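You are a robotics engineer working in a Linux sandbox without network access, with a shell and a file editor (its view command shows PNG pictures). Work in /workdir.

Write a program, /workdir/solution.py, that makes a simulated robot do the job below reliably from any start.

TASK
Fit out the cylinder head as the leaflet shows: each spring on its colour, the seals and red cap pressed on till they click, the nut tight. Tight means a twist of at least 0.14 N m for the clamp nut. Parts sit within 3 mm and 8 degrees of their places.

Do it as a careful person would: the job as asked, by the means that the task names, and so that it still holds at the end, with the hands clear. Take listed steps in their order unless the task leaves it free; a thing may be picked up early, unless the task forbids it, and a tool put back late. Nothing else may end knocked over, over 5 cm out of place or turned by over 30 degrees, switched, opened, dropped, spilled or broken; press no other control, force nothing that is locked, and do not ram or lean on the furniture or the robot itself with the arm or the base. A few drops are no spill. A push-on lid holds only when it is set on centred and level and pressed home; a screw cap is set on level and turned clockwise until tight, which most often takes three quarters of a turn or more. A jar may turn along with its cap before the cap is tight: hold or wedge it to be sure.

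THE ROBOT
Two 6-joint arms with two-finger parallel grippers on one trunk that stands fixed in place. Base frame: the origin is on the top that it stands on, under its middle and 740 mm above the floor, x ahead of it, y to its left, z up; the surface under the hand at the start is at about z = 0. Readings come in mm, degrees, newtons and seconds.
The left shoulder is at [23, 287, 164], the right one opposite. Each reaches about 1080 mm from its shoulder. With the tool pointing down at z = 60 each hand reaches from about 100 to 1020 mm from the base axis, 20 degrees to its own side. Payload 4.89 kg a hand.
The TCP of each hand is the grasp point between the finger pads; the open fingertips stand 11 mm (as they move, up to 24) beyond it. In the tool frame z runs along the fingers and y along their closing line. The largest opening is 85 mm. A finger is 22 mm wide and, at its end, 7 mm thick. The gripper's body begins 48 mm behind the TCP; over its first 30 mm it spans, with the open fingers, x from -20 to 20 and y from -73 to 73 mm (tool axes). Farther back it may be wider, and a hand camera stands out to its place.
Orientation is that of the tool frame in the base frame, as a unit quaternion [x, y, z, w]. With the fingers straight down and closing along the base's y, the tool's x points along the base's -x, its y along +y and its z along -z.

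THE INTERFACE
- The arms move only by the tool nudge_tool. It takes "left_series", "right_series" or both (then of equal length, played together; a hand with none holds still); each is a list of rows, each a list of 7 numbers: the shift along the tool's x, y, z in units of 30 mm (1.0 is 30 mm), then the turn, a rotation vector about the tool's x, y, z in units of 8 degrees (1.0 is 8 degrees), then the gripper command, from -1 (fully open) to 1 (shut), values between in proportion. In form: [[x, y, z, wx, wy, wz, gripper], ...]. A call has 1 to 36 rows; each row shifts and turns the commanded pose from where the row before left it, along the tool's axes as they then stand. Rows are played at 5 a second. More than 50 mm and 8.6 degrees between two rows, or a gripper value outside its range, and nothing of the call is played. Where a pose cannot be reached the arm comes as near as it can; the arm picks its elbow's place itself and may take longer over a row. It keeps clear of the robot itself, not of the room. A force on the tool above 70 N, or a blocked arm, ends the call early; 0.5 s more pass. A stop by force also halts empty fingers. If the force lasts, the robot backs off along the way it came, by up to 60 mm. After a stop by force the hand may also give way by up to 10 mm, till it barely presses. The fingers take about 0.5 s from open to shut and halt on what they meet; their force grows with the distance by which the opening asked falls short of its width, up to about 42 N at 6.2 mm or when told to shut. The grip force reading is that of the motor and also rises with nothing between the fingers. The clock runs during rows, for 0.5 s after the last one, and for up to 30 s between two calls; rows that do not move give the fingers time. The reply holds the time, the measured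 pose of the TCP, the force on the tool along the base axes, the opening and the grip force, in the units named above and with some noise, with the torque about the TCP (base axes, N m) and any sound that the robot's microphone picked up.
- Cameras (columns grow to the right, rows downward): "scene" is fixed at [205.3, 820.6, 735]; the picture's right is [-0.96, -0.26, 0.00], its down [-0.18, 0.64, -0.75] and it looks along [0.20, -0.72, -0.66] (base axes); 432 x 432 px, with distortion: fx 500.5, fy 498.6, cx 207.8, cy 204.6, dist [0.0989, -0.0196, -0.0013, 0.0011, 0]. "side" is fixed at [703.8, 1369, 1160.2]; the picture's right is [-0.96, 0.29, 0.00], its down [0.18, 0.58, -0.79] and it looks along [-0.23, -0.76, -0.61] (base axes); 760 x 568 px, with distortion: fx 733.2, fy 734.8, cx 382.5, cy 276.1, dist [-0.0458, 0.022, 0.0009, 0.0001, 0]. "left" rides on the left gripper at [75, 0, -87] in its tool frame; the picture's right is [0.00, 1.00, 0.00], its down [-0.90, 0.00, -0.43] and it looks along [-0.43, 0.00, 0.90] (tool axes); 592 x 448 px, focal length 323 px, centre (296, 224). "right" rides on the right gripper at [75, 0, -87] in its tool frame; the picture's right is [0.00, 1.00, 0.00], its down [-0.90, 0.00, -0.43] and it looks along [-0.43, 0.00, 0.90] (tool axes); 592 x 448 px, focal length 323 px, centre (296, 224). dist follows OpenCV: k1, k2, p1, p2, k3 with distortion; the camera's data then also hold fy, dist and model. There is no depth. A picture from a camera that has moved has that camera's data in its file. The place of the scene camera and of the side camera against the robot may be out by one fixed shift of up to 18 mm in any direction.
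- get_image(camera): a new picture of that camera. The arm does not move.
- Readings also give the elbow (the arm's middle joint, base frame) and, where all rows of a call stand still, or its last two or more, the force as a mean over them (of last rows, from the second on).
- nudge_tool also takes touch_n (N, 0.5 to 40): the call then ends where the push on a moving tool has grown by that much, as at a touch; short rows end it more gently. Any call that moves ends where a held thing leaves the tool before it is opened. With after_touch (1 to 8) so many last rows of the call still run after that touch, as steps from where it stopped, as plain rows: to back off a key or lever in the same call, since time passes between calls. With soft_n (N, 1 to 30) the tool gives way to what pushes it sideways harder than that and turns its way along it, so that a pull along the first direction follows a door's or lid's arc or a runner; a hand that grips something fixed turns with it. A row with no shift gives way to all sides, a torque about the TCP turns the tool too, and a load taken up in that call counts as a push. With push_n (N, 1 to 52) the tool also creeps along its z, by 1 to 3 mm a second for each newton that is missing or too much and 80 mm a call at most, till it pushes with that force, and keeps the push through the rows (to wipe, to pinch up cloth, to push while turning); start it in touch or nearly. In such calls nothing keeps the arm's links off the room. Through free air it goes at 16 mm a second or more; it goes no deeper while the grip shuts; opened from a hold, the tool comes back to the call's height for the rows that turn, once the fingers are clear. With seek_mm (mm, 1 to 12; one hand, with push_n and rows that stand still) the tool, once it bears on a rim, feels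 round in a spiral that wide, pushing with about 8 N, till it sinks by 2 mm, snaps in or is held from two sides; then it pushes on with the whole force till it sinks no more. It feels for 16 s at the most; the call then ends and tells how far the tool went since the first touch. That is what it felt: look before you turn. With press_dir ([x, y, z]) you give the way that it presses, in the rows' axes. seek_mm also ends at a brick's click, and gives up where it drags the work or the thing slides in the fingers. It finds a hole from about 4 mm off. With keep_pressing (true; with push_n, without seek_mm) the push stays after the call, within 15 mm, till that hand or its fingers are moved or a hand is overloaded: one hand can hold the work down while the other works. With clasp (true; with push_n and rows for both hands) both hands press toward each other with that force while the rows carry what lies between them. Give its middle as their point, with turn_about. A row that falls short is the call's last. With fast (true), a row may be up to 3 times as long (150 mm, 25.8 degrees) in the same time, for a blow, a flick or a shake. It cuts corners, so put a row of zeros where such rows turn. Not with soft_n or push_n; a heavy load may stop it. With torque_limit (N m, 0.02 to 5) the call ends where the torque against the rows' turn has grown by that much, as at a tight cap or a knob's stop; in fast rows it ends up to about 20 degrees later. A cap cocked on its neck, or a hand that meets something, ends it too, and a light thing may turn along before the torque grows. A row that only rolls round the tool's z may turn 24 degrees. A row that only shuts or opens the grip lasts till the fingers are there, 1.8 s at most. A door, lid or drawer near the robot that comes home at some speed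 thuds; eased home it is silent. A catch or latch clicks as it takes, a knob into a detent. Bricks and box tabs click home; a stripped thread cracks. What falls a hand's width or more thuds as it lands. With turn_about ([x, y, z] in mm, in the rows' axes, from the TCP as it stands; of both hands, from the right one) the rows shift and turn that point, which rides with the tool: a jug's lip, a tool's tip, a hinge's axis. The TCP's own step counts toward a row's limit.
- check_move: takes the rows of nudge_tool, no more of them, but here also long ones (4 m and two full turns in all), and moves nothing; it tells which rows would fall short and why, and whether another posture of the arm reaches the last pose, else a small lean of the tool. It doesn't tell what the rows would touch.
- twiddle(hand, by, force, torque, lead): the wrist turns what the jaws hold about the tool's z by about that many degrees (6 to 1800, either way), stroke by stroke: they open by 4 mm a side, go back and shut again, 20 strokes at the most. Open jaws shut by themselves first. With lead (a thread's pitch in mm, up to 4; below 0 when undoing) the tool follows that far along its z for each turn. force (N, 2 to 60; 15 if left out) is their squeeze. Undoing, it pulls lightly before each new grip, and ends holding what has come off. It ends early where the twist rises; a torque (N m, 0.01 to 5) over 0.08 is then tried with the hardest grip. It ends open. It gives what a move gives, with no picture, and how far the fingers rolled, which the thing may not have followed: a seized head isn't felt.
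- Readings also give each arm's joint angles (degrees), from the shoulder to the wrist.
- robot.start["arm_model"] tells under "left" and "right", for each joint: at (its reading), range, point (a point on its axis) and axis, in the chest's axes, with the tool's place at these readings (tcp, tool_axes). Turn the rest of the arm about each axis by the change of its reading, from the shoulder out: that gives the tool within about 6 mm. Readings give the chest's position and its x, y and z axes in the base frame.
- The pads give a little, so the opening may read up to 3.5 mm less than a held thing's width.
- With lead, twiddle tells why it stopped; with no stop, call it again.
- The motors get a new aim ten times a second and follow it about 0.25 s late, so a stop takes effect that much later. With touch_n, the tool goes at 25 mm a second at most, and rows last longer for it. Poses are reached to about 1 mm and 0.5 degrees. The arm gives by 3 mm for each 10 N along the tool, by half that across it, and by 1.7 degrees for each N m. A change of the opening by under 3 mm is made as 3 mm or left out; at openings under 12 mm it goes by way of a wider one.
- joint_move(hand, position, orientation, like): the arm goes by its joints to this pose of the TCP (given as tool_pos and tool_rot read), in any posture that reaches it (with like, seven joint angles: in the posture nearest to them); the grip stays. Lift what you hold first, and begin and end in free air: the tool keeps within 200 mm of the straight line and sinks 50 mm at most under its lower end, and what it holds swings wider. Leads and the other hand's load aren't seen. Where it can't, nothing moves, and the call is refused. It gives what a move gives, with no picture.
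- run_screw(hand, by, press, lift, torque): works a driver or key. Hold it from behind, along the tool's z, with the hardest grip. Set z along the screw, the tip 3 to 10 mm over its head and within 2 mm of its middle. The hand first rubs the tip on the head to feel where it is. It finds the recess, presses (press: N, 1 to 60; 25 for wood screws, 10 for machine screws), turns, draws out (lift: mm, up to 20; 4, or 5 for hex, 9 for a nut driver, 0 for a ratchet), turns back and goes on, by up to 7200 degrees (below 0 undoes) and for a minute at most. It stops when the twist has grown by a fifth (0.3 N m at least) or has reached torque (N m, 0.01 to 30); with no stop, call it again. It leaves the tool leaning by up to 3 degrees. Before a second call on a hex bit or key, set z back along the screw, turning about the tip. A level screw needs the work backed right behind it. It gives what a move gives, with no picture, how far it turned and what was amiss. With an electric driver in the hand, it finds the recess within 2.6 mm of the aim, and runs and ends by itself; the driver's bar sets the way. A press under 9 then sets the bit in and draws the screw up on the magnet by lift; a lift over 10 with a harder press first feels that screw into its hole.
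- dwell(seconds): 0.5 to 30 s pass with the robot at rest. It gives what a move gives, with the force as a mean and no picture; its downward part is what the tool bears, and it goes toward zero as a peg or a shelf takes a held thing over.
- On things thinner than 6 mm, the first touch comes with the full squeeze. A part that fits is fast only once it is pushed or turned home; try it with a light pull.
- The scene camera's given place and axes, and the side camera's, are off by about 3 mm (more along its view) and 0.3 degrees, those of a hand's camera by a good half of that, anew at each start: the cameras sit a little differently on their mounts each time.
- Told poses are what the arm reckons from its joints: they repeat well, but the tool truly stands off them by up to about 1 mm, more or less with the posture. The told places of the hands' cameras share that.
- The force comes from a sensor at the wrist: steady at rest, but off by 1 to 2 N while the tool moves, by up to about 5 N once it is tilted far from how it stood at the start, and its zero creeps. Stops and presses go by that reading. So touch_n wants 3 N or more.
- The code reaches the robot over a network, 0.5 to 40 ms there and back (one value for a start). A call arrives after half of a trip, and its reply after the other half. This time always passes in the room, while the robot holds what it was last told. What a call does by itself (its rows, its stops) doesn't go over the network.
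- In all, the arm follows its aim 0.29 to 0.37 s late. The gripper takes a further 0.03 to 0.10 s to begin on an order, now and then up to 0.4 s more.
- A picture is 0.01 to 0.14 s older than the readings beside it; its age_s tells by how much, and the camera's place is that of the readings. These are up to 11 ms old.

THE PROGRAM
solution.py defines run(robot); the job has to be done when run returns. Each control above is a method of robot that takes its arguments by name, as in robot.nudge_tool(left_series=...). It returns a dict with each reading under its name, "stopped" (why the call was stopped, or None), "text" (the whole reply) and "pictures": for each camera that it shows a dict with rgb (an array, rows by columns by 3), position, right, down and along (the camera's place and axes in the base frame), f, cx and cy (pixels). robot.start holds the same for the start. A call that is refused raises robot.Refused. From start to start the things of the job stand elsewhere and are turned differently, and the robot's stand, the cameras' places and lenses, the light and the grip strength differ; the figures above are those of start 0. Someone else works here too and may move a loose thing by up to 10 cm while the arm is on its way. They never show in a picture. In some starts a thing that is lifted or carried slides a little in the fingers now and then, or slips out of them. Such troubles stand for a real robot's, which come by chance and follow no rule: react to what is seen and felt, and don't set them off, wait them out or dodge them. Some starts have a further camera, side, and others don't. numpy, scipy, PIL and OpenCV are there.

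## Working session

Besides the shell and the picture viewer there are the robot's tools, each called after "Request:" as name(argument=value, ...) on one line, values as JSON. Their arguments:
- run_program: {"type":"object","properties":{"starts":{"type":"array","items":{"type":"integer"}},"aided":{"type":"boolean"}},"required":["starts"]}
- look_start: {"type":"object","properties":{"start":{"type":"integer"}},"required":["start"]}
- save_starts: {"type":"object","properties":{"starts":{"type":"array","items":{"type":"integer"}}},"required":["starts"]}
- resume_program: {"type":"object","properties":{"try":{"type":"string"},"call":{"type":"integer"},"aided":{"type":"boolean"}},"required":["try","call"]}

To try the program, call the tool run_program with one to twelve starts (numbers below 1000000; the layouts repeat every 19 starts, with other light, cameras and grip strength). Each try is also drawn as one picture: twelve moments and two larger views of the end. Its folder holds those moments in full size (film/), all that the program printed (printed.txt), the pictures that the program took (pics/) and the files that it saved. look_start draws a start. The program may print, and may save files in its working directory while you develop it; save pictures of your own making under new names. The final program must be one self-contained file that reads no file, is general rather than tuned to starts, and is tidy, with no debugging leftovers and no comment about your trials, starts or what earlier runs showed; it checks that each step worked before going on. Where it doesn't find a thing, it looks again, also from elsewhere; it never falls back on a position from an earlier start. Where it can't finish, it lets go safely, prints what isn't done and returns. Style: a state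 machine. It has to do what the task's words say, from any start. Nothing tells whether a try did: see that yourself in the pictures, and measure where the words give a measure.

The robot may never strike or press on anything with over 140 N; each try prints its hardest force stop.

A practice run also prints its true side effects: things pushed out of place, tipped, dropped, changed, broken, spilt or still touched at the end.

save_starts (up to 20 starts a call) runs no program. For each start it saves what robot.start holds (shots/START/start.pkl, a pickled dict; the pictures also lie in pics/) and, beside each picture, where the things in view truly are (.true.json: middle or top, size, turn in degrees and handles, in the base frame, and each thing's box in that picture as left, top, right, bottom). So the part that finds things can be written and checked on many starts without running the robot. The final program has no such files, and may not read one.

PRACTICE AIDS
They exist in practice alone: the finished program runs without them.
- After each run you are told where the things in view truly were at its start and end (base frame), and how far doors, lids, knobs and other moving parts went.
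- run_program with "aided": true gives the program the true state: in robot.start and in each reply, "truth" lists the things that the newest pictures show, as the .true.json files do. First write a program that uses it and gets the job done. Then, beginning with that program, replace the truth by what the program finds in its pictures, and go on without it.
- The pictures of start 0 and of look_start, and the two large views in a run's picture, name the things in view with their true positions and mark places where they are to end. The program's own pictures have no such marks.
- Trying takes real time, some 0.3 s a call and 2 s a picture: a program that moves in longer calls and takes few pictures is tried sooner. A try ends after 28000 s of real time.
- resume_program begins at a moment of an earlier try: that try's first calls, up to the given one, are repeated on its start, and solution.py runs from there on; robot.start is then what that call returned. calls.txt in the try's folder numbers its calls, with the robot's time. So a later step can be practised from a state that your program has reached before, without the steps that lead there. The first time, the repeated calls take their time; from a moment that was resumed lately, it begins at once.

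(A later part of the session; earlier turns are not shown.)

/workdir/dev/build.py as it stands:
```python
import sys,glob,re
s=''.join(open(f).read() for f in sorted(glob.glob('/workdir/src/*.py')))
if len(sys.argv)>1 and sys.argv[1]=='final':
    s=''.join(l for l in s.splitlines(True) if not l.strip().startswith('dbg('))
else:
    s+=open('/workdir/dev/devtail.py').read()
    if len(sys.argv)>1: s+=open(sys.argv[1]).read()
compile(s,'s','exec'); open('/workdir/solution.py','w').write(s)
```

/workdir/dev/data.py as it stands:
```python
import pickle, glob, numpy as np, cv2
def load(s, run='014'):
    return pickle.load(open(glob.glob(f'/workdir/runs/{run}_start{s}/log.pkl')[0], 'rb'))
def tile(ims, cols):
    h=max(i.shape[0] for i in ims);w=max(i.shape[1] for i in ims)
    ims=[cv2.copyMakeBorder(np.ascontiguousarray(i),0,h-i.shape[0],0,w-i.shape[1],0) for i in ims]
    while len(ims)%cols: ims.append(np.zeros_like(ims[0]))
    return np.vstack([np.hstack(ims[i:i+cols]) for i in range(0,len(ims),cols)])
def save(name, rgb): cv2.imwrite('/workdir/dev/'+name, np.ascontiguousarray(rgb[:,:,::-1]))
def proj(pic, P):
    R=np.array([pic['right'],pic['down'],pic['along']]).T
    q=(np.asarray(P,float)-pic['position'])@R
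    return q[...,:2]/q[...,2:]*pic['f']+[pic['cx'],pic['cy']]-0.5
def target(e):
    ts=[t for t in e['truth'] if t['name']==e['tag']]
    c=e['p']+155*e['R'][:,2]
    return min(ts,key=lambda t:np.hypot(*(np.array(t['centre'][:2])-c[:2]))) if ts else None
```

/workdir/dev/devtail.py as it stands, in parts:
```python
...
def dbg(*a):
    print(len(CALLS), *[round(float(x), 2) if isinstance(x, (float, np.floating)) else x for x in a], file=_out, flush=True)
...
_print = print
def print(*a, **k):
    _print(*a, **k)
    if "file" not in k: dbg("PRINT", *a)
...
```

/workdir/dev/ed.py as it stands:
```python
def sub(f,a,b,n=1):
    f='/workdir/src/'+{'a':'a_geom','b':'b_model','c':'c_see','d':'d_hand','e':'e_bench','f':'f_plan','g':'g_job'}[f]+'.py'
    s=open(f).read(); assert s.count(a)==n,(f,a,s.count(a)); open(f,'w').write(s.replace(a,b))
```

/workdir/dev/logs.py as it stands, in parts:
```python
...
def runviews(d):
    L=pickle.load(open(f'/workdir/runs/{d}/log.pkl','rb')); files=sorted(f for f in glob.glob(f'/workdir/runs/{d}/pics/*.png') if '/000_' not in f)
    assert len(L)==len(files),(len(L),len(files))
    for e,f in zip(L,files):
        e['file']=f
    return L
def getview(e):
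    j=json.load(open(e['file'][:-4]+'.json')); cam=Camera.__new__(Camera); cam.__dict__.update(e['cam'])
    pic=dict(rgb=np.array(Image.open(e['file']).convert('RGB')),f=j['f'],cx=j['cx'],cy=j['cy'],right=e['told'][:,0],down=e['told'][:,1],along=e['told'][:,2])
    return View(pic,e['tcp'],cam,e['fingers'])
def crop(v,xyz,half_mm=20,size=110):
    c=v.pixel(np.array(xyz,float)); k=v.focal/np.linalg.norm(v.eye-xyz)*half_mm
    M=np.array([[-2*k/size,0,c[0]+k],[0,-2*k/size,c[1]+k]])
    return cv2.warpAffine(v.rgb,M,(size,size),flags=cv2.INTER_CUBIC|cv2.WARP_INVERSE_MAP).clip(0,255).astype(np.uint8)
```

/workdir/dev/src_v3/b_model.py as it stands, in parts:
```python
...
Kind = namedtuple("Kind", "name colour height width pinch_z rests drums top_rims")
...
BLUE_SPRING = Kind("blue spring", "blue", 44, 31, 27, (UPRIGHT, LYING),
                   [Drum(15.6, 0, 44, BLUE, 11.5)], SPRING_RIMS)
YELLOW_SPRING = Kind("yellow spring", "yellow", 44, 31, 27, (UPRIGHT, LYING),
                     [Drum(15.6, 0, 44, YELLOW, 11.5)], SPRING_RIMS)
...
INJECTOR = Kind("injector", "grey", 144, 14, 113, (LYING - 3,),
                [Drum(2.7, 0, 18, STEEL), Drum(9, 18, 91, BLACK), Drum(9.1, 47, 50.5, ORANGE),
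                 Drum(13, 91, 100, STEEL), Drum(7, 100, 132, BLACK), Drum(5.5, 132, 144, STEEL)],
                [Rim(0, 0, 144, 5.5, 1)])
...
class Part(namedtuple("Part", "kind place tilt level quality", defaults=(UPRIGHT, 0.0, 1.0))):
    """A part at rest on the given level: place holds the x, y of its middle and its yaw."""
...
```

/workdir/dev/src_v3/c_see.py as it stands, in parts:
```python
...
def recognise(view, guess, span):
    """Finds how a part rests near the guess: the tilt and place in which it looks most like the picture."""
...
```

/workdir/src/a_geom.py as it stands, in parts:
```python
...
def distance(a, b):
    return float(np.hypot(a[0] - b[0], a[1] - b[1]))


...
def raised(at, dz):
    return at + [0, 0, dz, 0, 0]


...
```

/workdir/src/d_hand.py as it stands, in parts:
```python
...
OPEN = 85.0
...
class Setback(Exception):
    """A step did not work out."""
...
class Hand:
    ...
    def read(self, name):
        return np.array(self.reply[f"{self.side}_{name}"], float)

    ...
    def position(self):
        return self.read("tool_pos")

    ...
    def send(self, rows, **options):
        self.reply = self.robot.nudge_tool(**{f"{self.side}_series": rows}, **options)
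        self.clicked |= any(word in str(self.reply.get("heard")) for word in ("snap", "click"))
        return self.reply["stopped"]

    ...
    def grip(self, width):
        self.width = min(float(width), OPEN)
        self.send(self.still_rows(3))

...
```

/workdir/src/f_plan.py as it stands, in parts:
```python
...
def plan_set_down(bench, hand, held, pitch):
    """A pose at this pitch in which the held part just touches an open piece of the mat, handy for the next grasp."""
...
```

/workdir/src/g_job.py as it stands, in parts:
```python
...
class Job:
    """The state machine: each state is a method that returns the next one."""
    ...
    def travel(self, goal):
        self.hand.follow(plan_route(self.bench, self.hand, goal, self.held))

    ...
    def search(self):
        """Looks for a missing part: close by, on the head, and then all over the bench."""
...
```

Request:
run_program(starts=[18,13,0,3], aided=true)

```text
start 18: the program ran to its end; ended at 1315 s after 1143 calls; force stops 0; side effects: none; picture: runs/027_start18/film.png
truly, at the start (base frame, mm): inlet spring middle [172.0, 142.0, 22.0], turned -38.0 degrees; valve retainer middle [252.0, -131.0, 6.0], turned -48.0 degrees; inlet spring middle [297.0, 168.0, 22.0], turned -137.0 degrees; valve retainer middle [309.0, 341.0, 6.0], turned -69.0 degrees; valve retainer middle [295.0, 223.0, 6.0], turned 0.0 degrees; exhaust spring middle [229.0, 270.0, 22.0], turned 6.0 degrees; valve retainer middle [58.0, 142.0, 6.0], turned -148.0 degrees; pencil injector middle [250.0, -190.0, 76.0], turned -90.0 degrees; injector clamp middle [340.0, -255.0, 5.0], turned 103.0 degrees; stem seal middle [295.0, -455.0, 8.0], turned 151.0 degrees; stem seal middle [303.0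, -115.0, 8.0], turned -26.0 degrees; stem seal middle [313.0, -187.0, 8.0], turned -32.0 degrees; clamp nut middle [308.0, -37.0, 7.0], turned -179.0 degrees; injector cap middle [129.0, -219.0, 9.0], turned -178.0 degrees; leaflet middle [492.0, 168.0, 133.0], turned -99.0 degrees
truly, at the end (base frame, mm): inlet spring middle [202.0, 35.0, 82.0], turned 34.0 degrees; valve retainer middle [201.0, 35.0, 104.0], turned -68.0 degrees; inlet spring middle [138.0, 35.0, 82.0], turned -89.0 degrees; valve retainer middle [138.0, 34.0, 104.0], turned -77.0 degrees; exhaust spring middle [138.0, -35.0, 82.0], turned -58.0 degrees; valve retainer middle [202.0, -35.0, 104.0], turned 15.0 degrees; exhaust spring middle [202.0, -35.0, 82.0], turned -23.0 degrees; valve retainer middle [138.0, -35.0, 104.0], turned -81.0 degrees; pencil injector middle [240.0, -117.0, 48.0], turned -107.0 degrees; injector clamp middle [340.0, -255.0, 5.0], turned 103.0 degrees; stem seal middle [138.0, -35.0, 77.0], turned -179.0 degrees; stem seal middle [202.0, 35.0, 77.0], turned -34.0 degrees; stem seal middle [202.0, -35.0, 77.0], turned 14.0 degrees; clamp nut middle [308.0, -37.0, 7.0], turned -179.0 degrees; parts carton middle [520.0, -660.0, 35.0], turned -85.0 degrees; parts carton middle [510.0, 680.0, 35.0], turned -93.0 degrees
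Setback: the fingers did not close on the seal
Setback: injected
Setback: injected
Setback: injected
Setback: injected
Not done: injector
Not done: clamp
Not done: nut
Not done: cap

start 13: the program ran to its end; ended at 1165 s after 1017 calls; force stops 0; side effects: none; picture: runs/027_start13/film.png
truly, at the start (base frame, mm): inlet spring middle [242.0, 179.0, 22.0], turned 105.0 degrees; valve retainer middle [66.0, 115.0, 6.0], turned 159.0 degrees; inlet spring middle [117.0, -26.0, 22.0], turned -86.0 degrees; valve retainer middle [334.0, 335.0, 6.0], turned 177.0 degrees; exhaust spring middle [421.0, 143.0, 22.0], turned -46.0 degrees; valve retainer middle [355.0, 189.0, 6.0], turned -72.0 degrees; exhaust spring middle [283.0, 262.0, 22.0], turned -8.0 degrees; valve retainer middle [462.0, 414.0, 6.0], turned -159.0 degrees; pencil injector middle [350.0, -190.0, 76.0], turned -90.0 degrees; injector clamp middle [315.0, -310.0, 5.0], turned 174.0 degrees; stem seal middle [270.0, -407.0, 8.0], turned 86.0 degrees; stem seal middle [69.0, -120.0, 8.0], turned -179.0 degrees; stem seal middle [121.0, -108.0, 8.0], turned 17.0 degrees; stem seal middle [178.0, -310.0, 8.0], turned 108.0 degrees; clamp nut middle [192.0, -232.0, 7.0], turned -143.0 degrees; injector cap middle [415.0, -89.0, 9.0], turned -13.0 degrees
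truly, at the end (base frame, mm): inlet spring middle [238.0, 35.0, 82.0], turned 133.0 degrees; valve retainer middle [239.0, 35.0, 104.0], turned -135.0 degrees; inlet spring middle [302.0, 35.0, 82.0], turned -104.0 degrees; valve retainer middle [238.0, -35.0, 104.0], turned 168.0 degrees; exhaust spring middle [238.0, -35.0, 82.0], turned 58.0 degrees; valve retainer middle [302.0, 35.0, 104.0], turned -49.0 degrees; exhaust spring middle [302.0, -35.0, 82.0], turned -4.0 degrees; valve retainer middle [302.0, -35.0, 104.0], turned -171.0 degrees; pencil injector middle [361.0, -179.0, 92.0], turned -104.0 degrees; injector clamp middle [315.0, -310.0, 5.0], turned 174.0 degrees; stem seal middle [302.0, 35.0, 77.0], turned 111.0 degrees; stem seal middle [238.0, -35.0, 77.0], turned 114.0 degrees; stem seal middle [238.0, 35.0, 77.0], turned -35.0 degrees; stem seal middle [302.0, -35.0, 77.0], turned 109.0 degrees; clamp nut middle [192.0, -232.0, 7.0], turned -143.0 degrees; injector cap middle [415.0, -89.0, 9.0], turned -13.0 degrees
Setback: injected
Setback: the fingers did not close on the seal
Setback: injected
Setback: injected
Setback: injected
Setback: injected
Not done: injector
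Not done: clamp
Not done: nut
Not done: cap

start 0: the program ran to its end; ended at 582 s after 482 calls; force stops 0; side effects: none; picture: runs/027_start0/film.png
truly, at the start (base frame, mm): inlet spring middle [229.0, -37.0, 22.0], turned -68.0 degrees; valve retainer middle [476.0, 170.0, 6.0], turned -164.0 degrees; inlet spring middle [445.0, 452.0, 22.0], turned -93.0 degrees; valve retainer middle [199.0, 127.0, 6.0], turned 91.0 degrees; exhaust spring middle [244.0, 260.0, 22.0], turned 145.0 degrees; valve retainer middle [223.0, 75.0, 6.0], turned 156.0 degrees; exhaust spring middle [277.0, 405.0, 22.0], turned -110.0 degrees; valve retainer middle [366.0, 279.0, 6.0], turned 25.0 degrees; pencil injector middle [450.0, -190.0, 76.0], turned -90.0 degrees; injector clamp middle [305.0, -195.0, 5.0], turned -149.0 degrees; stem seal middle [488.0, -276.0, 8.0], turned -37.0 degrees; stem seal middle [157.0, -75.0, 8.0], turned 38.0 degrees; stem seal middle [226.0, -400.0, 8.0], turned 121.0 degrees; stem seal middle [404.0, -392.0, 8.0], turned -156.0 degrees; clamp nut middle [543.0, -127.0, 7.0], turned 173.0 degrees; injector cap middle [467.0, -120.0, 9.0], turned 103.0 degrees
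truly, at the end (base frame, mm): inlet spring middle [237.0, 5.0, 16.0], turned -9.0 degrees; valve retainer middle [476.0, 170.0, 6.0], turned -164.0 degrees; inlet spring middle [445.0, 452.0, 22.0], turned -93.0 degrees; valve retainer middle [199.0, 127.0, 6.0], turned 91.0 degrees; exhaust spring middle [244.0, 260.0, 22.0], turned 145.0 degrees; valve retainer middle [223.0, 75.0, 6.0], turned 156.0 degrees; exhaust spring middle [277.0, 405.0, 22.0], turned -110.0 degrees; valve retainer middle [366.0, 279.0, 6.0], turned 25.0 degrees; pencil injector middle [450.0, -190.0, 76.0], turned -90.0 degrees; injector clamp middle [305.0, -195.0, 5.0], turned -149.0 degrees; stem seal middle [338.0, -35.0, 77.0], turned -102.0 degrees; stem seal middle [402.0, -35.0, 77.0], turned -17.0 degrees; stem seal middle [338.0, 35.0, 77.0], turned 146.0 degrees; stem seal middle [402.0, 35.0, 77.0], turned -138.0 degrees; clamp nut middle [543.0, -127.0, 7.0], turned 173.0 degrees; injector cap middle [467.0, -120.0, 9.0], turned 103.0 degrees
Setback: injected
Setback: injected
Setback: injected
Not done: blue spring
Not done: blue spring
Not done: yellow spring
Not done: yellow spring
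Not done: retainer
Not done: retainer
Not done: retainer
Not done: retainer
Not done: injector
Not done: clamp
Not done: nut
Not done: cap

start 3: the program ran to its end; ended at 495 s after 401 calls; force stops 0; side effects: none; picture: runs/027_start3/film.png
truly, at the start (base frame, mm): inlet spring middle [423.0, 134.0, 22.0], turned 144.0 degrees; valve retainer middle [558.0, -94.0, 6.0], turned 141.0 degrees; inlet spring middle [178.0, 1.0, 22.0], turned 134.0 degrees; valve retainer middle [417.0, 389.0, 6.0], turned -69.0 degrees; exhaust spring middle [532.0, 284.0, 22.0], turned 168.0 degrees; valve retainer middle [236.0, 362.0, 6.0], turned -87.0 degrees; exhaust spring middle [192.0, 193.0, 22.0], turned -177.0 degrees; valve retainer middle [490.0, 187.0, 6.0], turned 22.0 degrees; pencil injector middle [450.0, -190.0, 76.0], turned -90.0 degrees; injector clamp middle [234.0, -372.0, 5.0], turned 51.0 degrees; stem seal middle [237.0, -110.0, 8.0], turned -96.0 degrees; stem seal middle [279.0, -143.0, 8.0], turned 97.0 degrees; stem seal middle [548.0, 29.0, 8.0], turned -2.0 degrees; stem seal middle [482.0, -58.0, 8.0], turned -163.0 degrees; clamp nut middle [402.0, -270.0, 7.0], turned -4.0 degrees; injector cap middle [501.0, -102.0, 9.0], turned -1.0 degrees
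truly, at the end (base frame, mm): inlet spring middle [464.0, 112.0, 16.0], turned 71.0 degrees; valve retainer middle [558.0, -94.0, 6.0], turned 141.0 degrees; inlet spring middle [402.0, 35.0, 82.0], turned -167.0 degrees; valve retainer middle [417.0, 389.0, 6.0], turned -69.0 degrees; exhaust spring middle [532.0, 284.0, 22.0], turned 168.0 degrees; valve retainer middle [236.0, 362.0, 6.0], turned -87.0 degrees; exhaust spring middle [192.0, 193.0, 22.0], turned -177.0 degrees; valve retainer middle [490.0, 187.0, 6.0], turned 22.0 degrees; pencil injector middle [450.0, -190.0, 76.0], turned -90.0 degrees; injector clamp middle [234.0, -372.0, 5.0], turned 51.0 degrees; stem seal middle [402.0, -35.0, 77.0], turned -141.0 degrees; stem seal middle [338.0, -35.0, 77.0], turned 60.0 degrees; stem seal middle [338.0, 35.0, 77.0], turned 26.0 degrees; clamp nut middle [402.0, -270.0, 7.0], turned -4.0 degrees; injector cap middle [501.0, -102.0, 9.0], turned -1.0 degrees; parts carton middle [720.0, -660.0, 35.0], turned -85.0 degrees
Setback: injected
Setback: injected
Not done: blue spring
Not done: yellow spring
Not done: yellow spring
Not done: retainer
Not done: retainer
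Not done: retainer
Not done: retainer
Not done: injector
Not done: clamp
Not done: nut
Not done: cap
```

```bash
cd /workdir; for s in 0 3; do n=$(grep -n "injected drop" runs/027_start$s/dbg.txt | tail -1 | cut -d: -f1); sed -n "$n,$((n+22))p" runs/027_start$s/dbg.txt | cut -c1-160; echo; done; cat dev/logs.py; grep -n "def tile" -A14 dev/data.py; grep -n "def save" -A4 dev/data.py
```

```text
392 ODD injected drop blue spring [229.  -35.9 215.4] head [369.93  -0.12  -0.13]
393 PRINT Setback: injected
393 state recover blue spring
395 state choose blue spring
395 state search blue spring
398 state choose blue spring
401 state inspect blue spring
402 plan [236.34   5.9   79.57] 90 Grasp(at=array([235.82,   3.12,  32.39,  79.57,  25.  ]), width=31, opening=38.0, swing=-80)
405 recognised 90 [237.09   5.16  81.07] 0.52
406 plan [237.09   5.16  81.07] 90 Grasp(at=array([237.09,   5.16,  32.45, 351.07,   0.  ]), width=44, opening=58.0, swing=0)
409 recognised 90 [237.52   5.78  81.07] 0.42
409 state choose blue spring
409 state search blue spring
412 state choose blue spring
412 state inspect blue spring
413 plan [237.36   5.58  81.61] 90 Grasp(at=array([237.36,   5.58,  32.45, 351.61,   0.  ]), width=44, opening=58.0, swing=0)
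416 recognised 90 [237.75   5.86  80.11] 0.43
416 state choose blue spring
416 state search blue spring
419 state choose blue spring
419 state inspect blue spring
420 plan [236.85   5.88  81.36] 90 Grasp(at=array([236.85,   5.88,  32.45, 351.36,   0.  ]), width=44, opening=58.0, swing=0)
423 recognised 90 [237.46   6.    79.86] 0.44

272 ODD injected drop blue spring [417.7  98.7 146.8] head [370.85  -0.06  -0.12]
273 PRINT Setback: injected
273 state recover blue spring
275 state choose blue spring
275 state search blue spring
278 state choose blue spring
278 state inspect blue spring
279 plan [178.37   1.97  90.74] 0 Grasp(at=array([178.37,   1.97,  45.53, 300.74,   0.  ]), width=31, opening=45.0, swing=None)
282 recognised 0 [177.79   1.53  90.74] 0.83
283 plan [177.67   1.49  90.74] 0 Grasp(at=array([177.67,   1.49,  45.53, 300.74,   0.  ]), width=31, opening=45.0, swing=None)
283 state pick blue spring
290 gripped [0.03 0.11 0.27] 30.4 47.7 [-0.8  0.9  0.9]
291 state carry blue spring
294 head [370.23   0.14   0.03] 0.91
294 state insert blue spring
302 felt [ 0.31 -0.47  0.2 ] [-0.3  0.4  1.2]
304 state fasten blue spring
304 state check_seat blue spring
313 top True [ 0.39 -0.36  0.44] 21.6
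314 state choose blue spring
314 state inspect blue spring
315 plan [464.72 112.14 160.92] 90 Grasp(at=array([464.72, 112.14,  32.45, 250.92,   0.  ]), width=44, opening=58.0, swing=0)
318 recognised 90 [464.53 111.93 160.92] 0.4

from lib import *
import json
from PIL import Image
def runviews(d):
    L=pickle.load(open(f'/workdir/runs/{d}/log.pkl','rb')); files=sorted(f for f in glob.glob(f'/workdir/runs/{d}/pics/*.png') if '/000_' not in f)
    assert len(L)==len(files),(len(L),len(files))
    for e,f in zip(L,files):
        e['file']=f
    return L
def getview(e):
    j=json.load(open(e['file'][:-4]+'.json')); cam=Camera.__new__(Camera); cam.__dict__.update(e['cam'])
    pic=dict(rgb=np.array(Image.open(e['file']).convert('RGB')),f=j['f'],cx=j['cx'],cy=j['cy'],right=e['told'][:,0],down=e['told'][:,1],along=e['told'][:,2])
    return View(pic,e['tcp'],cam,e['fingers'])
def crop(v,xyz,half_mm=20,size=110):
    c=v.pixel(np.array(xyz,float)); k=v.focal/np.linalg.norm(v.eye-xyz)*half_mm
    M=np.array([[-2*k/size,0,c[0]+k],[0,-2*k/size,c[1]+k]])
    return cv2.warpAffine(v.rgb,M,(size,size),flags=cv2.INTER_CUBIC|cv2.WARP_INVERSE_MAP).clip(0,255).astype(np.uint8)
4:def tile(ims, cols):
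5-    h=max(i.shape[0] for i in ims);w=max(i.shape[1] for i in ims)
6-    ims=[cv2.copyMakeBorder(np.ascontiguousarray(i),0,h-i.shape[0],0,w-i.shape[1],0) for i in ims]
7-    while len(ims)%cols: ims.append(np.zeros_like(ims[0]))
8-    return np.vstack([np.hstack(ims[i:i+cols]) for i in range(0,len(ims),cols)])
9-def save(name, rgb): cv2.imwrite('/workdir/dev/'+name, np.ascontiguousarray(rgb[:,:,::-1]))
10-def proj(pic, P):
11-    R=np.array([pic['right'],pic['down'],pic['along']]).T
12-    q=(np.asarray(P,float)-pic['position'])@R
13-    return q[...,:2]/q[...,2:]*pic['f']+[pic['cx'],pic['cy']]-0.5
14-def target(e):
15-    ts=[t for t in e['truth'] if t['name']==e['tag']]
16-    c=e['p']+155*e['R'][:,2]
17-    return min(ts,key=lambda t:np.hypot(*(np.array(t['centre'][:2])-c[:2]))) if ts else None
9:def save(name, rgb): cv2.imwrite('/workdir/dev/'+name, np.ascontiguousarray(rgb[:,:,::-1]))
10-def proj(pic, P):
11-    R=np.array([pic['right'],pic['down'],pic['along']]).T
12-    q=(np.asarray(P,float)-pic['position'])@R
13-    return q[...,:2]/q[...,2:]*pic['f']+[pic['cx'],pic['cy']]-0.5
```

```bash
cd /workdir/dev && cat lib.py && cat > show.py <<'E'
import sys
from logs import *
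from data import tile,save
def show(specs,half=45,size=240,cols=6):
    ims=[]
    for d,ns,xyz in specs:
        L=runviews(d)
        for n in ns:
            e=min(L,key=lambda e:abs(e['n']-n)); v=getview(e)
            im=crop(v,np.array(xyz,float),half,size) if xyz is not None else v.rgb.astype(np.uint8)
            im=np.ascontiguousarray(im); cv2.putText(im,f"{d[-7:]} {e['n']}",(3,12),0,0.4,(255,255,255),1); ims.append(im)
    save('v.png',tile(ims,cols))
E
python - <<'E'
from show import *
show([('027_start0',[405,409,416],(237,5,16)),('027_start3',[318],(464,112,16)),('027_start18',[1143],(240,-117,48)),('027_start13',[1017],(361,-179,92))])
E
cd ..; for s in 18 13; do n=$(grep -n "injected drop" runs/027_start$s/dbg.txt | tail -1 | cut -d: -f1); sed -n "$n,$((n+18))p" runs/027_start$s/dbg.txt | cut -c1-160; echo; done
```

```text
import sys; sys.path.insert(0,'/workdir/dev')
from data import *
import glob as _g
exec(compile(''.join(open(f).read() for f in sorted(_g.glob('/workdir/src/*.py'))),'sol','exec'))
np.set_printoptions(precision=2,suppress=True,linewidth=200)
def mkview(e,cam):
    k=gripper_points(e['w']); return View(e['pic'],e['p'],cam,[e['p']+k[(sd*k[:,1]>0)&(k[:,2]>-40)]@e['R'].T for sd in(-1,1)])
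def views(s,run='014'):
    L=load(s,run); out={}
    for side in('left','right'):
        E=[e for e in L if e['side']==side]
        cam=Camera(E[0]['pic'],E[0]['p']); cam.mat=commonest_colour([e['pic']['rgb'] for e in E if e['tag']=='survey'])
        for e in E: e['view']=mkview(e,cam)
        out[side]=E
    return out
def calibrated(s,run='014',verbose=False):
    V=views(s,run)
    for side in V:
        vs=[e['view'] for e in V[side] if e['tag']=='head']
        g=[fit_rims([v],HEAD_RIMS,[find_head(v)[1]],(3,2.5))[0] for v in vs]
        m0=vs[0].camera.mount
        p,sh=fit_rims(vs,HEAD_RIMS,g,(3,1.5,1),True)
        for e in V[side]: e['head']=p
        if verbose:
            per=np.array([fit_rims([v],HEAD_RIMS,[p],(2,1))[0]-p for v in vs])
            print(s,side,p,round(sh,2),vs[0].camera.mount-m0,'per',np.abs(per).max(0))
    return V
NAME={'stem seal':'seal','inlet spring':'blue spring','exhaust spring':'yellow spring','valve retainer':'retainer','pencil injector':'injector','injector clamp':'clamp','clamp nut':'nut','injector cap':'cap'}
def quick(s,run='014'):
    V=views(s,run); M=pickle.load(open(f'/workdir/dev/mounts{run}.pkl','rb'))[s]
    for k in V:
        V[k][0]['view'].camera.mount=M[k][0]
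        for e in V[k]: e['head']=M[k][1]
    return V
def alltruth(V):
    T={}
    for k in V:
        for e in V[k]:
            for t in e['truth']:
                if t['name'] in NAME: T[(NAME[t['name']],*t['centre'][:2])]=t
    return T
851 ODD injected drop injector [222.8 -85.  253.8] head [169.89  -0.19   0.17]
852 PRINT Setback: injected
852 state recover injector
854 state choose injector
854 state search injector
866 on deck 87 [236.31  -2.26  91.67] 0.41
869 on deck 87 [121.64  -4.34  45.17] 0.24
872 on deck 87 [236.83   0.85  90.17] 0.47
875 on deck 87 [235.27   8.64 268.67] 0.41
878 on deck 87 [235.79  -5.89  91.67] 0.45
948 state choose injector
950 state inspect injector
951 plan [ 250.48 -189.89  115.15] 0 Grasp(at=array([ 250.48, -189.89,  136.36,  325.15,    0.  ]), width=14, opening=28.0, swing=None)
955 state choose injector
955 state search injector
967 on deck 87 [235.79   1.37  90.17] 0.39
970 on deck 87 [ 97.25 -44.81  60.17] 0.2
973 on deck 87 [236.83   3.45  90.17] 0.49
977 on deck 87 [234.24   5.    90.17] 0.42

750 ODD injected drop injector [ 338.  -133.1  230.7] head [269.66  -0.04  -0.12]
751 PRINT Setback: injected
751 state recover injector
753 state choose injector
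753 state search injector
765 on deck 87 [336.6   -3.15  91.38] 0.38
768 on deck 87 [223.48  -1.07  46.38] 0.25
771 on deck 87 [336.6    4.63  89.88] 0.38
774 on deck 87 [334.     4.11  89.88] 0.5
777 on deck 87 [332.97  -8.34  88.38] 0.4
840 state choose injector
842 state inspect injector
843 plan [ 350.32 -189.87   96.55] 0 Grasp(at=array([ 350.32, -189.87,  136.36,  321.55,    0.  ]), width=14, opening=28.0, swing=None)
846 state choose injector
846 state search injector
858 on deck 87 [336.6   -2.63  91.38] 0.35
861 on deck 87 [241.12 -89.8   44.88] 0.26
864 on deck 87 [336.08   2.56  89.88] 0.37
867 on deck 87 [335.04   8.27 268.38] 0.49
```

View /workdir/dev/v.png

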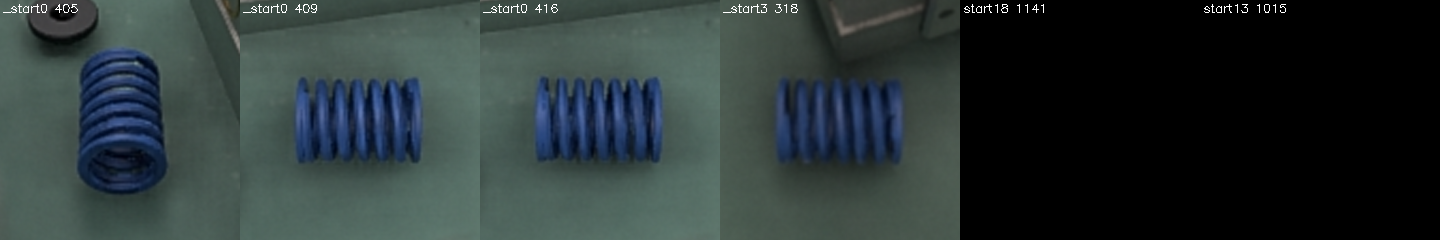

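```bash
cd /workdir/dev && python - <<'E'
from show import *
show([('027_start18',[857,863,866,869,872,955],(240,-117,48)),('027_start13',[756,762,765,768,771,846],(361,-179,92))],half=110,size=260)
E
```

```text
(no output)
```

View /workdir/dev/v.png

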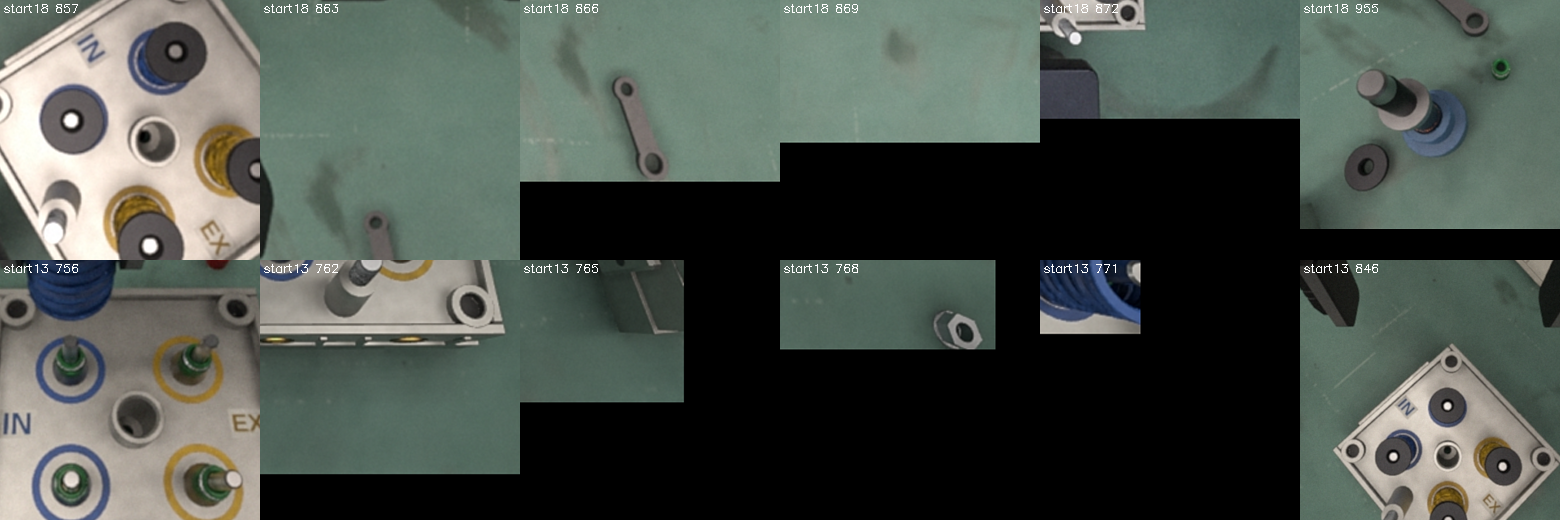

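```bash
cd /workdir/dev && sed -i "s|if '/000_' not in f)|if '/000_' not in f); files.sort(key=lambda f:int(f.split('/')[-1].split('_')[0]))|" logs.py && python - <<'E'
from show import *
show([('027_start18',[857,863,866,869,872,955],(240,-117,48)),('027_start13',[756,762,765,768,771,846],(361,-179,92))],half=110,size=260)
E
```

```text
(no output)
```

View /workdir/dev/v.png

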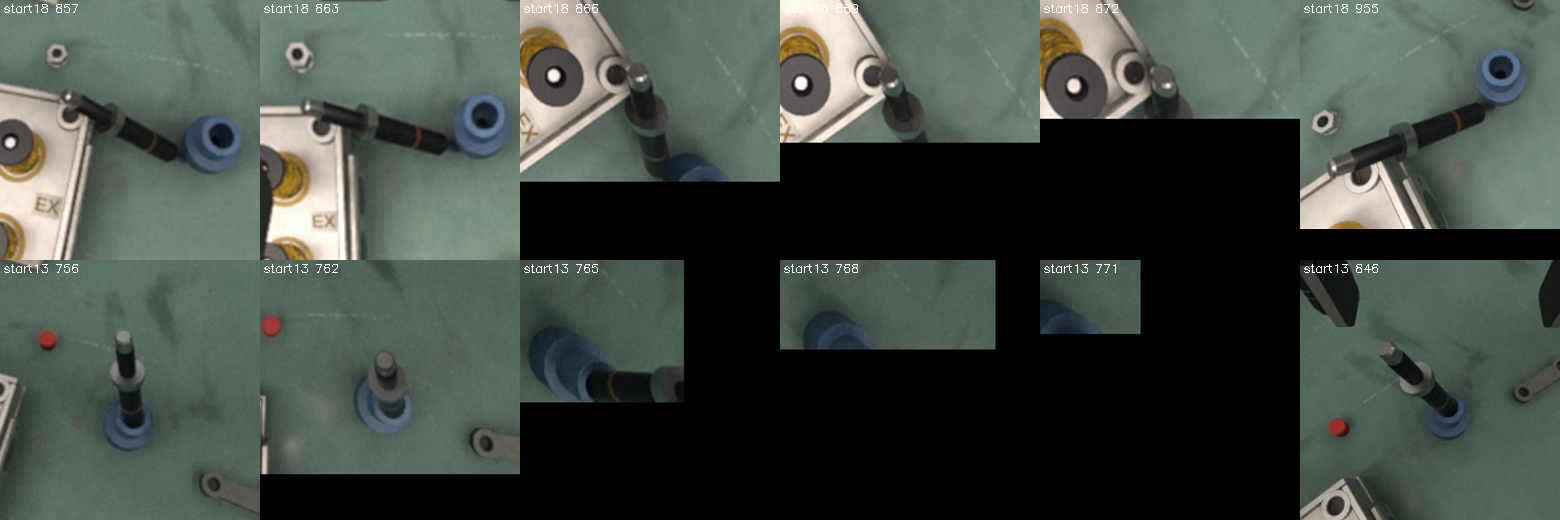

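```bash
cd /workdir && python - <<'E'
import glob,re,collections
c=collections.Counter(); lifts=collections.Counter(); runs=0; wr=0
for d in sorted(glob.glob('runs/0*_start*')):
    try: T=open(d+'/dbg.txt').read().splitlines()
    except: continue
    if int(d[5:8])<18 or d[5:8] in('022','024'): continue
    st='';ev=[];nl=0
    for l in T:
        if ' state ' in l: st=' '.join(l.split()[2:])
        if ' gripped ' in l: lifts[st.split(' ',1)[1]]+=1; nl+=1
        if 'stopped:' in l and 'left the tool' in l:
            c[st.split(' ',1)[1]]+=1; m=re.search(r'in row (\d+)',l); ev.append(f"{st}#{nl}/r{m[1] if m else ''}")
    runs+=1; wr+=bool(ev)
    if ev: print(d[5:],nl,ev)
print(runs,wr,c,lifts)
E
```

```text
018_start2 19 ['carry yellow spring#9/r3', 'carry yellow spring#9/r3']
019_start9 21 ['pick yellow spring#9/r5', 'pick yellow spring#9/r5', 'carry retainer#16/r6', 'carry retainer#16/r6']
023_start14 21 ['carry yellow spring#9/r11', 'pick retainer#12/r7', 'carry retainer#14/r10', 'put_down retainer#19/r6']
023_start16 7 ['carry blue spring#6/r7']
025_start1 19 ['carry blue spring#5/r12']
025_start14 20 ['pick retainer#13/r6']
025_start9 21 ['pick retainer#15/r5', 'pick retainer#16/r7']
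34 7 Counter({'retainer': 8, 'yellow spring': 5, 'blue spring': 2}) Counter({'seal': 184, 'retainer': 143, 'yellow spring': 74, 'blue spring': 71, 'clamp': 30, 'cap': 27, 'injector': 26, 'nut': 24})
```

```bash
cd /workdir/dev && python - <<'E'
from ed import sub
sub('b','''RETAINER = Kind(''','''SPRINGS = (BLUE_SPRING, YELLOW_SPRING)
RETAINER = Kind(''')
sub('e',"kind in (BLUE_SPRING, YELLOW_SPRING)","kind in SPRINGS")
sub('f','''    either_end = kind in (BLUE_SPRING, YELLOW_SPRING)
''','')
sub('f',"LENGTHWISE if either_end else","LENGTHWISE if kind in SPRINGS else")
sub('c','''    scores = (cv2.matchTemplate(seen * weights, drawn * weights, cv2.TM_CCOEFF_NORMED, mask=near)
              + cv2.matchTemplate(*details, cv2.TM_CCOEFF_NORMED, mask=near)) / 2
''','''    scores = cv2.matchTemplate(seen * weights, drawn * weights, cv2.TM_CCOEFF_NORMED, mask=near)
    if part.kind not in SPRINGS:
        scores = (scores + cv2.matchTemplate(*details, cv2.TM_CCOEFF_NORMED, mask=near)) / 2
''')
E
cat > spr.py <<'E'
from logs import *
import sys
rows=[]
for d in sorted(glob.glob('/workdir/runs/02[3-9]_start*')):
    d=d.split('/')[-1]
    try: L=runviews(d)
    except Exception as ex: continue
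    for e in L:
        if e['tcp'][2]>260 or not e['truth']: continue
        for t in e['truth']:
            if 'spring' in t['name'] and t['centre'][2]<30:
                c=np.array(t['centre']); 
                tgt=e['tcp']+160*e['R'][:,2]
                if np.linalg.norm(c-tgt)<35:
                    lying=t['tilt']>45 and t['tilt']<135
                    if not lying and np.random.rand()>0.15: continue
                    v=getview(e); k=BLUE_SPRING if 'inlet' in t['name'] else YELLOW_SPRING
                    out=[]
                    for tilt in (0,90):
                        kk=k._replace(rests=(tilt,))
                        globals()['SPRINGS']
                        import lib; lib.SPRINGS=(kk,); lib.recognise.__globals__['SPRINGS']=(kk,)
                        p=recognise(v,Part(kk,np.r_[c[:2]+2,0]),8); out.append((round(p.quality,2),np.round(p.place[:2]-c[:2],1)))
                    p=recognise(v,Part(kk,np.r_[c[:2]+(70,0),0]),8)
                    print(d,e['n'],k.colour,'lying' if lying else 'up',out,round(p.quality,2))
E
python spr.py | awk '!($1=="027_start0" && NR%6) && !($1=="027_start3" && NR%6)' | sed 's/array//g'
```

```text
023_start16 229 blue up [(0.89, ([-0., -0.])), (0.44, ([5.7, 1.6]))] 0.22
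023_start16 287 blue lying [(0.46, ([1.3, 2. ])), (0.77, ([-0.8,  0.1]))] 0.19
024_start0 308 blue up [(0.89, ([-0. ,  0.3])), (0.41, ([5.2, 2.9]))] 0.17
024_start0 333 blue lying [(0.46, ([-2.3, -8.4])), (0.75, ([0.1, 0.1]))] -0.06
024_start0 335 blue lying [(0.44, ([4.6, 5.7])), (0.76, ([-0. ,  0.5]))] 0.02
024_start0 363 yellow lying [(0.43, ([ 5. , -3.6])), (0.85, ([-0.2,  0.5]))] 0.27
024_start0 365 yellow lying [(0.47, ([-2.3, -3. ])), (0.87, ([0.1, 0.5]))] 0.06
024_start0 367 yellow lying [(0.47, ([6.5, 3.7])), (0.84, ([-0.4,  0.5]))] 0.12
024_start12 357 blue up [(0.86, ([0.5, 0.3])), (0.44, ([ 5.7, -1.2]))] 0.29
024_start12 375 blue lying [(0.4, ([-1.5,  8.7])), (0.84, ([1.1, 0.7]))] 0.14
024_start12 377 blue lying [(0.5, ([-1.9, -6.9])), (0.79, ([1.1, 0.7]))] 0.1
024_start12 379 blue lying [(0.48, ([ 0.1, -3.6])), (0.82, ([1.1, 1.1]))] 0.11
024_start12 403 yellow lying [(0.43, ([-6.2, -5.1])), (0.87, ([0.1, 0.3]))] 0.24
024_start12 405 yellow lying [(0.47, ([-3.6, -6.9])), (0.85, ([ 0.1, -0. ]))] 0.14
024_start12 407 yellow lying [(0.48, ([3.9, 5. ])), (0.86, ([0.7, 0.1]))] 0.01
024_start6 279 blue lying [(0.4, ([3.7, 8.7])), (0.77, ([0.5, 0.1]))] 0.18
024_start6 281 blue lying [(0.5, ([3.9, 2.2])), (0.76, ([1.1, 0.1]))] 0.1
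024_start6 283 blue lying [(0.44, ([9.2, 1.6])), (0.75, ([ 1.1, -0.2]))] 0.04
024_start6 316 yellow lying [(0.55, ([ 2. , -0.6])), (0.84, ([0.1, 0.3]))] 0.37
024_start6 318 yellow lying [(0.42, ([-8. , -4.7])), (0.85, ([0.3, 1.1]))] 0.17
024_start6 320 yellow lying [(0.48, ([-6.2, -1.7])), (0.85, ([1.1, 0.3]))] 0.08
025_start14 290 blue up [(0.87, ([-0.6,  0.7])), (0.43, ([ 1.6, -1.7]))] 0.21
025_start17 330 yellow up [(0.82, ([ 0.3, -0.6])), (0.43, ([ 0.3, -0.2]))] 0.07
025_start18 480 yellow up [(0.87, ([-0.6, -0.6])), (0.59, ([0.7, 0.1]))] 0.13
025_start2 333 yellow up [(0.86, ([-0.2,  0.1])), (0.57, ([ 2., -0.]))] 0.17
025_start9 376 blue up [(0.88, ([-0.2, -0. ])), (0.47, ([4.8, 0.1]))] 0.24
025_start9 522 yellow up [(0.88, ([ 0.1, -0. ])), (0.53, ([2.7, 0.3]))] 0.25
026_start10 393 yellow up [(0.88, ([0.3, 0.1])), (0.57, ([2.6, 0.1]))] 0.27
026_start18 384 blue up [(0.85, ([-0.4, -0. ])), (0.4, ([ 1.6, -3.9]))] 0.2
027_start0 405 blue lying [(0.6, ([-0.8, -6.9])), (0.77, ([0.3, 0.9]))] 0.36
027_start0 444 blue lying [(0.43, ([-5.2, -6.4])), (0.78, ([0.1, 0.3]))] 0.18
027_start13 502 yellow lying [(0.69, ([-1.7,  8.5])), (0.84, ([0.5, 0.9]))] 0.36
027_start3 353 blue lying [(0.36, ([-4.3,  5.5])), (0.8, ([0.5, 0.1]))] 0.15
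027_start3 395 blue lying [(0.35, ([-4.9,  5.5])), (0.79, ([ 0.5, -0. ]))] 0.15
```

```bash
cd /workdir && cat > dev/inject.py <<'E'

import random
INJ = dict(job=None, rows=None, head=False, rng=None, count={})
_init, _hold, _follow = Job.__init__, Job.hold, Hand.follow
def init(self, robot):
    _init(self, robot)
    self.steps = [s for s in self.steps if s.kind.name in CFG["p"]]
    INJ["job"], INJ["rng"] = self, random.Random(CFG.get("seed", 0) + int(robot.start["pictures"]["left"]["rgb"].sum()))
def hold(self, part):
    _hold(self, part)
    rng, n = INJ["rng"], len(self.steps)
    INJ["rows"] = None
    p = CFG["p"][part.kind.name] * (1 if self.grasp.swing is None else CFG.get("again", 0))
    if INJ["count"].get(n, 0) < CFG.get("most", 1) and rng.random() < p:
        INJ["head"] = rng.random() < CFG.get("head", 0)
        INJ["rows"] = 99 if INJ["head"] else rng.randint(3, 18)
        INJ["count"][n] = INJ["count"].get(n, 0) + 1
def follow(self, path):
    job = INJ["job"]
    if job.held and INJ["rows"] is not None:
        if CFG.get("far") and job.held.kind is INJECTOR and len(path) > 6:
            INJ["rows"] = None
            at = plan_set_down(job.bench, self, job.held, 0)
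            job.travel(raised(at, 50))
            INJ["rows"], path = 0, [raised(at, 50) + (12 * i, 5 * i, 0, 0, 0) for i in (1, 2)]
        k = INJ["rows"]
        over = [i for i, at in enumerate(path) if distance(at, job.bench.head) < (70 if INJ["head"] else CFG.get("keep", 125))]
        if over and len(path) > 6:
            k = min(k, over[0])
        if k < min(len(path), 30):
            rows = self.rows(path[:k + 2])
            for r in rows[max(k - 1, 0):]:
                r[6] = 1 - 2 * (float(self.read("opening")) + 14) / OPEN
            self.send(rows)
            dbg("ODD injected drop", job.held.kind.name, self.position.round(), "from head", np.round(self.position[:2] - job.bench.head[:2]))
            INJ["rows"] = None
            self.grip(0)
            raise Setback("injected")
        INJ["rows"] -= len(path)
    _follow(self, path)
Job.__init__, Job.hold, Hand.follow = init, hold, follow
_print2 = print
def print(*a, **k):
    if "file" in k: _print(*a, **k)
    else: dbg("PRINT", *a)
E
cat > dev/mk.sh <<'E'
#!/bin/bash
cd /workdir; (echo; echo "CFG = $1"; cat dev/inject.py) > /tmp/extra.py; python dev/build.py /tmp/extra.py
E
chmod +x dev/mk.sh
cat > dev/brief.py <<'E'
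import sys,glob,re
# compact story of each try: drops, recognised tilts, setbacks, and what was left
for d in sorted(glob.glob(f'/workdir/runs/{sys.argv[1]}_start*'),key=lambda d:int(d.split('start')[1])):
    out=[];left=[];st='';last=''
    for l in open(d+'/dbg.txt'):
        w=l.split(); n=w[0]; t=None
        if ' state ' in l:
            st=w[2]
            if st in('put_down','stand_injector','take_off','search'): t=st[:5]
        elif 'injected drop' in l: t=f'\n  {n} DROP '+' '.join(w[4:]).replace('[ ','[').replace('.','')
        elif 'left the tool' in l and 'PRINT' not in l: t=f'\n  {n} SLIP {st}'
        elif 'recognised' in l and (w[2]!='0' or float(w[-1])<0.6): t=f'r{w[2]}/{w[-1]}'
        elif 'on deck' in l and float(w[-1])>0.5: t=f'deck{w[3]}/{w[-1]}'
        elif 'Not done' in l: left.append(w[-1])
        elif 'Setback' in l and 'injected' not in l and 'left the tool' not in l: t=f'<{n} {st}: '+' '.join(w[3:])[:60]+'>'
        elif 'ODD' in l: t='{'+l.strip()[:80]+'}'
        if t and t!=last: out.append(t); last=t
    s=' '.join(out); lines=[x[:int(sys.argv[2]) if len(sys.argv)>2 else 230] for x in s.split('\n')]
    print(d.split('/')[-1],'LEFT '+str(len(left))+' '+left[0] if left else 'DONE','\n'.join(lines))
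E
dev/mk.sh '{"p":{"blue spring":0.9,"yellow spring":0.9,"retainer":0.9},"again":0.15,"most":2}'; python dev/brief.py 027
```

```text
027_start0 LEFT 12 spring 
  67 DROP seal [4869 -2751 921] head [36966 011 -013] searc 
  138 DROP seal [4816 -2332 2152] head [36941 001 -012] searc put_d r94/0.92 r94/0.85 put_d r94/0.18 r180/0.87 r180/0.89 put_d r180/0.37 
  392 DROP blue spring [229 -359 2154] head [36993 -012 -013] searc r90/0.52 r90/0.42 searc r90/0.43 searc r90/0.44 searc r90/0.43 searc r90/0.42 searc r90/0.42 searc r90/0.43 searc r90/0.43 searc r90/0.42 searc r90/0.44 searc r90
027_start3 LEFT 11 spring 
  164 DROP seal [2802 -1425 924] head [37012 03 001] searc 
  272 DROP blue spring [4177 987 1468] head [37085 -006 -012] searc r90/0.4 searc r90/0.4 searc r90/0.39 searc r90/0.4 searc r90/0.39 searc r90/0.41 searc r90/0.39 searc r90/0.4 searc r90/0.39 searc r90/0.39 searc r90/0.4 searc r9
027_start13 LEFT 4 injector put_d 
  155 DROP seal [1212 -108 1415] head [26985 028 -022] searc <181 pick: the fingers did not close on the seal> searc 
  251 DROP seal [104 -1165 1303] head [26994 021 -031] searc put_d 
  492 DROP yellow spring [4204 144 1104] head [26991 018 -011] searc r90/0.55 put_d 
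  614 DROP retainer [335 3354 915] head [27008 024 -012] searc 
  750 DROP injector [338 -1331 2307] head [26966 -004 -012] searc deck87/0.53
027_start18 LEFT 4 injector <122 pick: the fingers did not close on the seal> searc 
  147 DROP seal [531 -1165 1577] head [17012 -017 -002] searc put_d 
  580 DROP yellow spring [-595 1402 1002] head [16981 -021 013] searc put_d 
  723 DROP retainer [581 1418 916] head [17001 -022 007] searc 
  851 DROP injector [2228 -85 2538] head [16989 -019 017] searc
```

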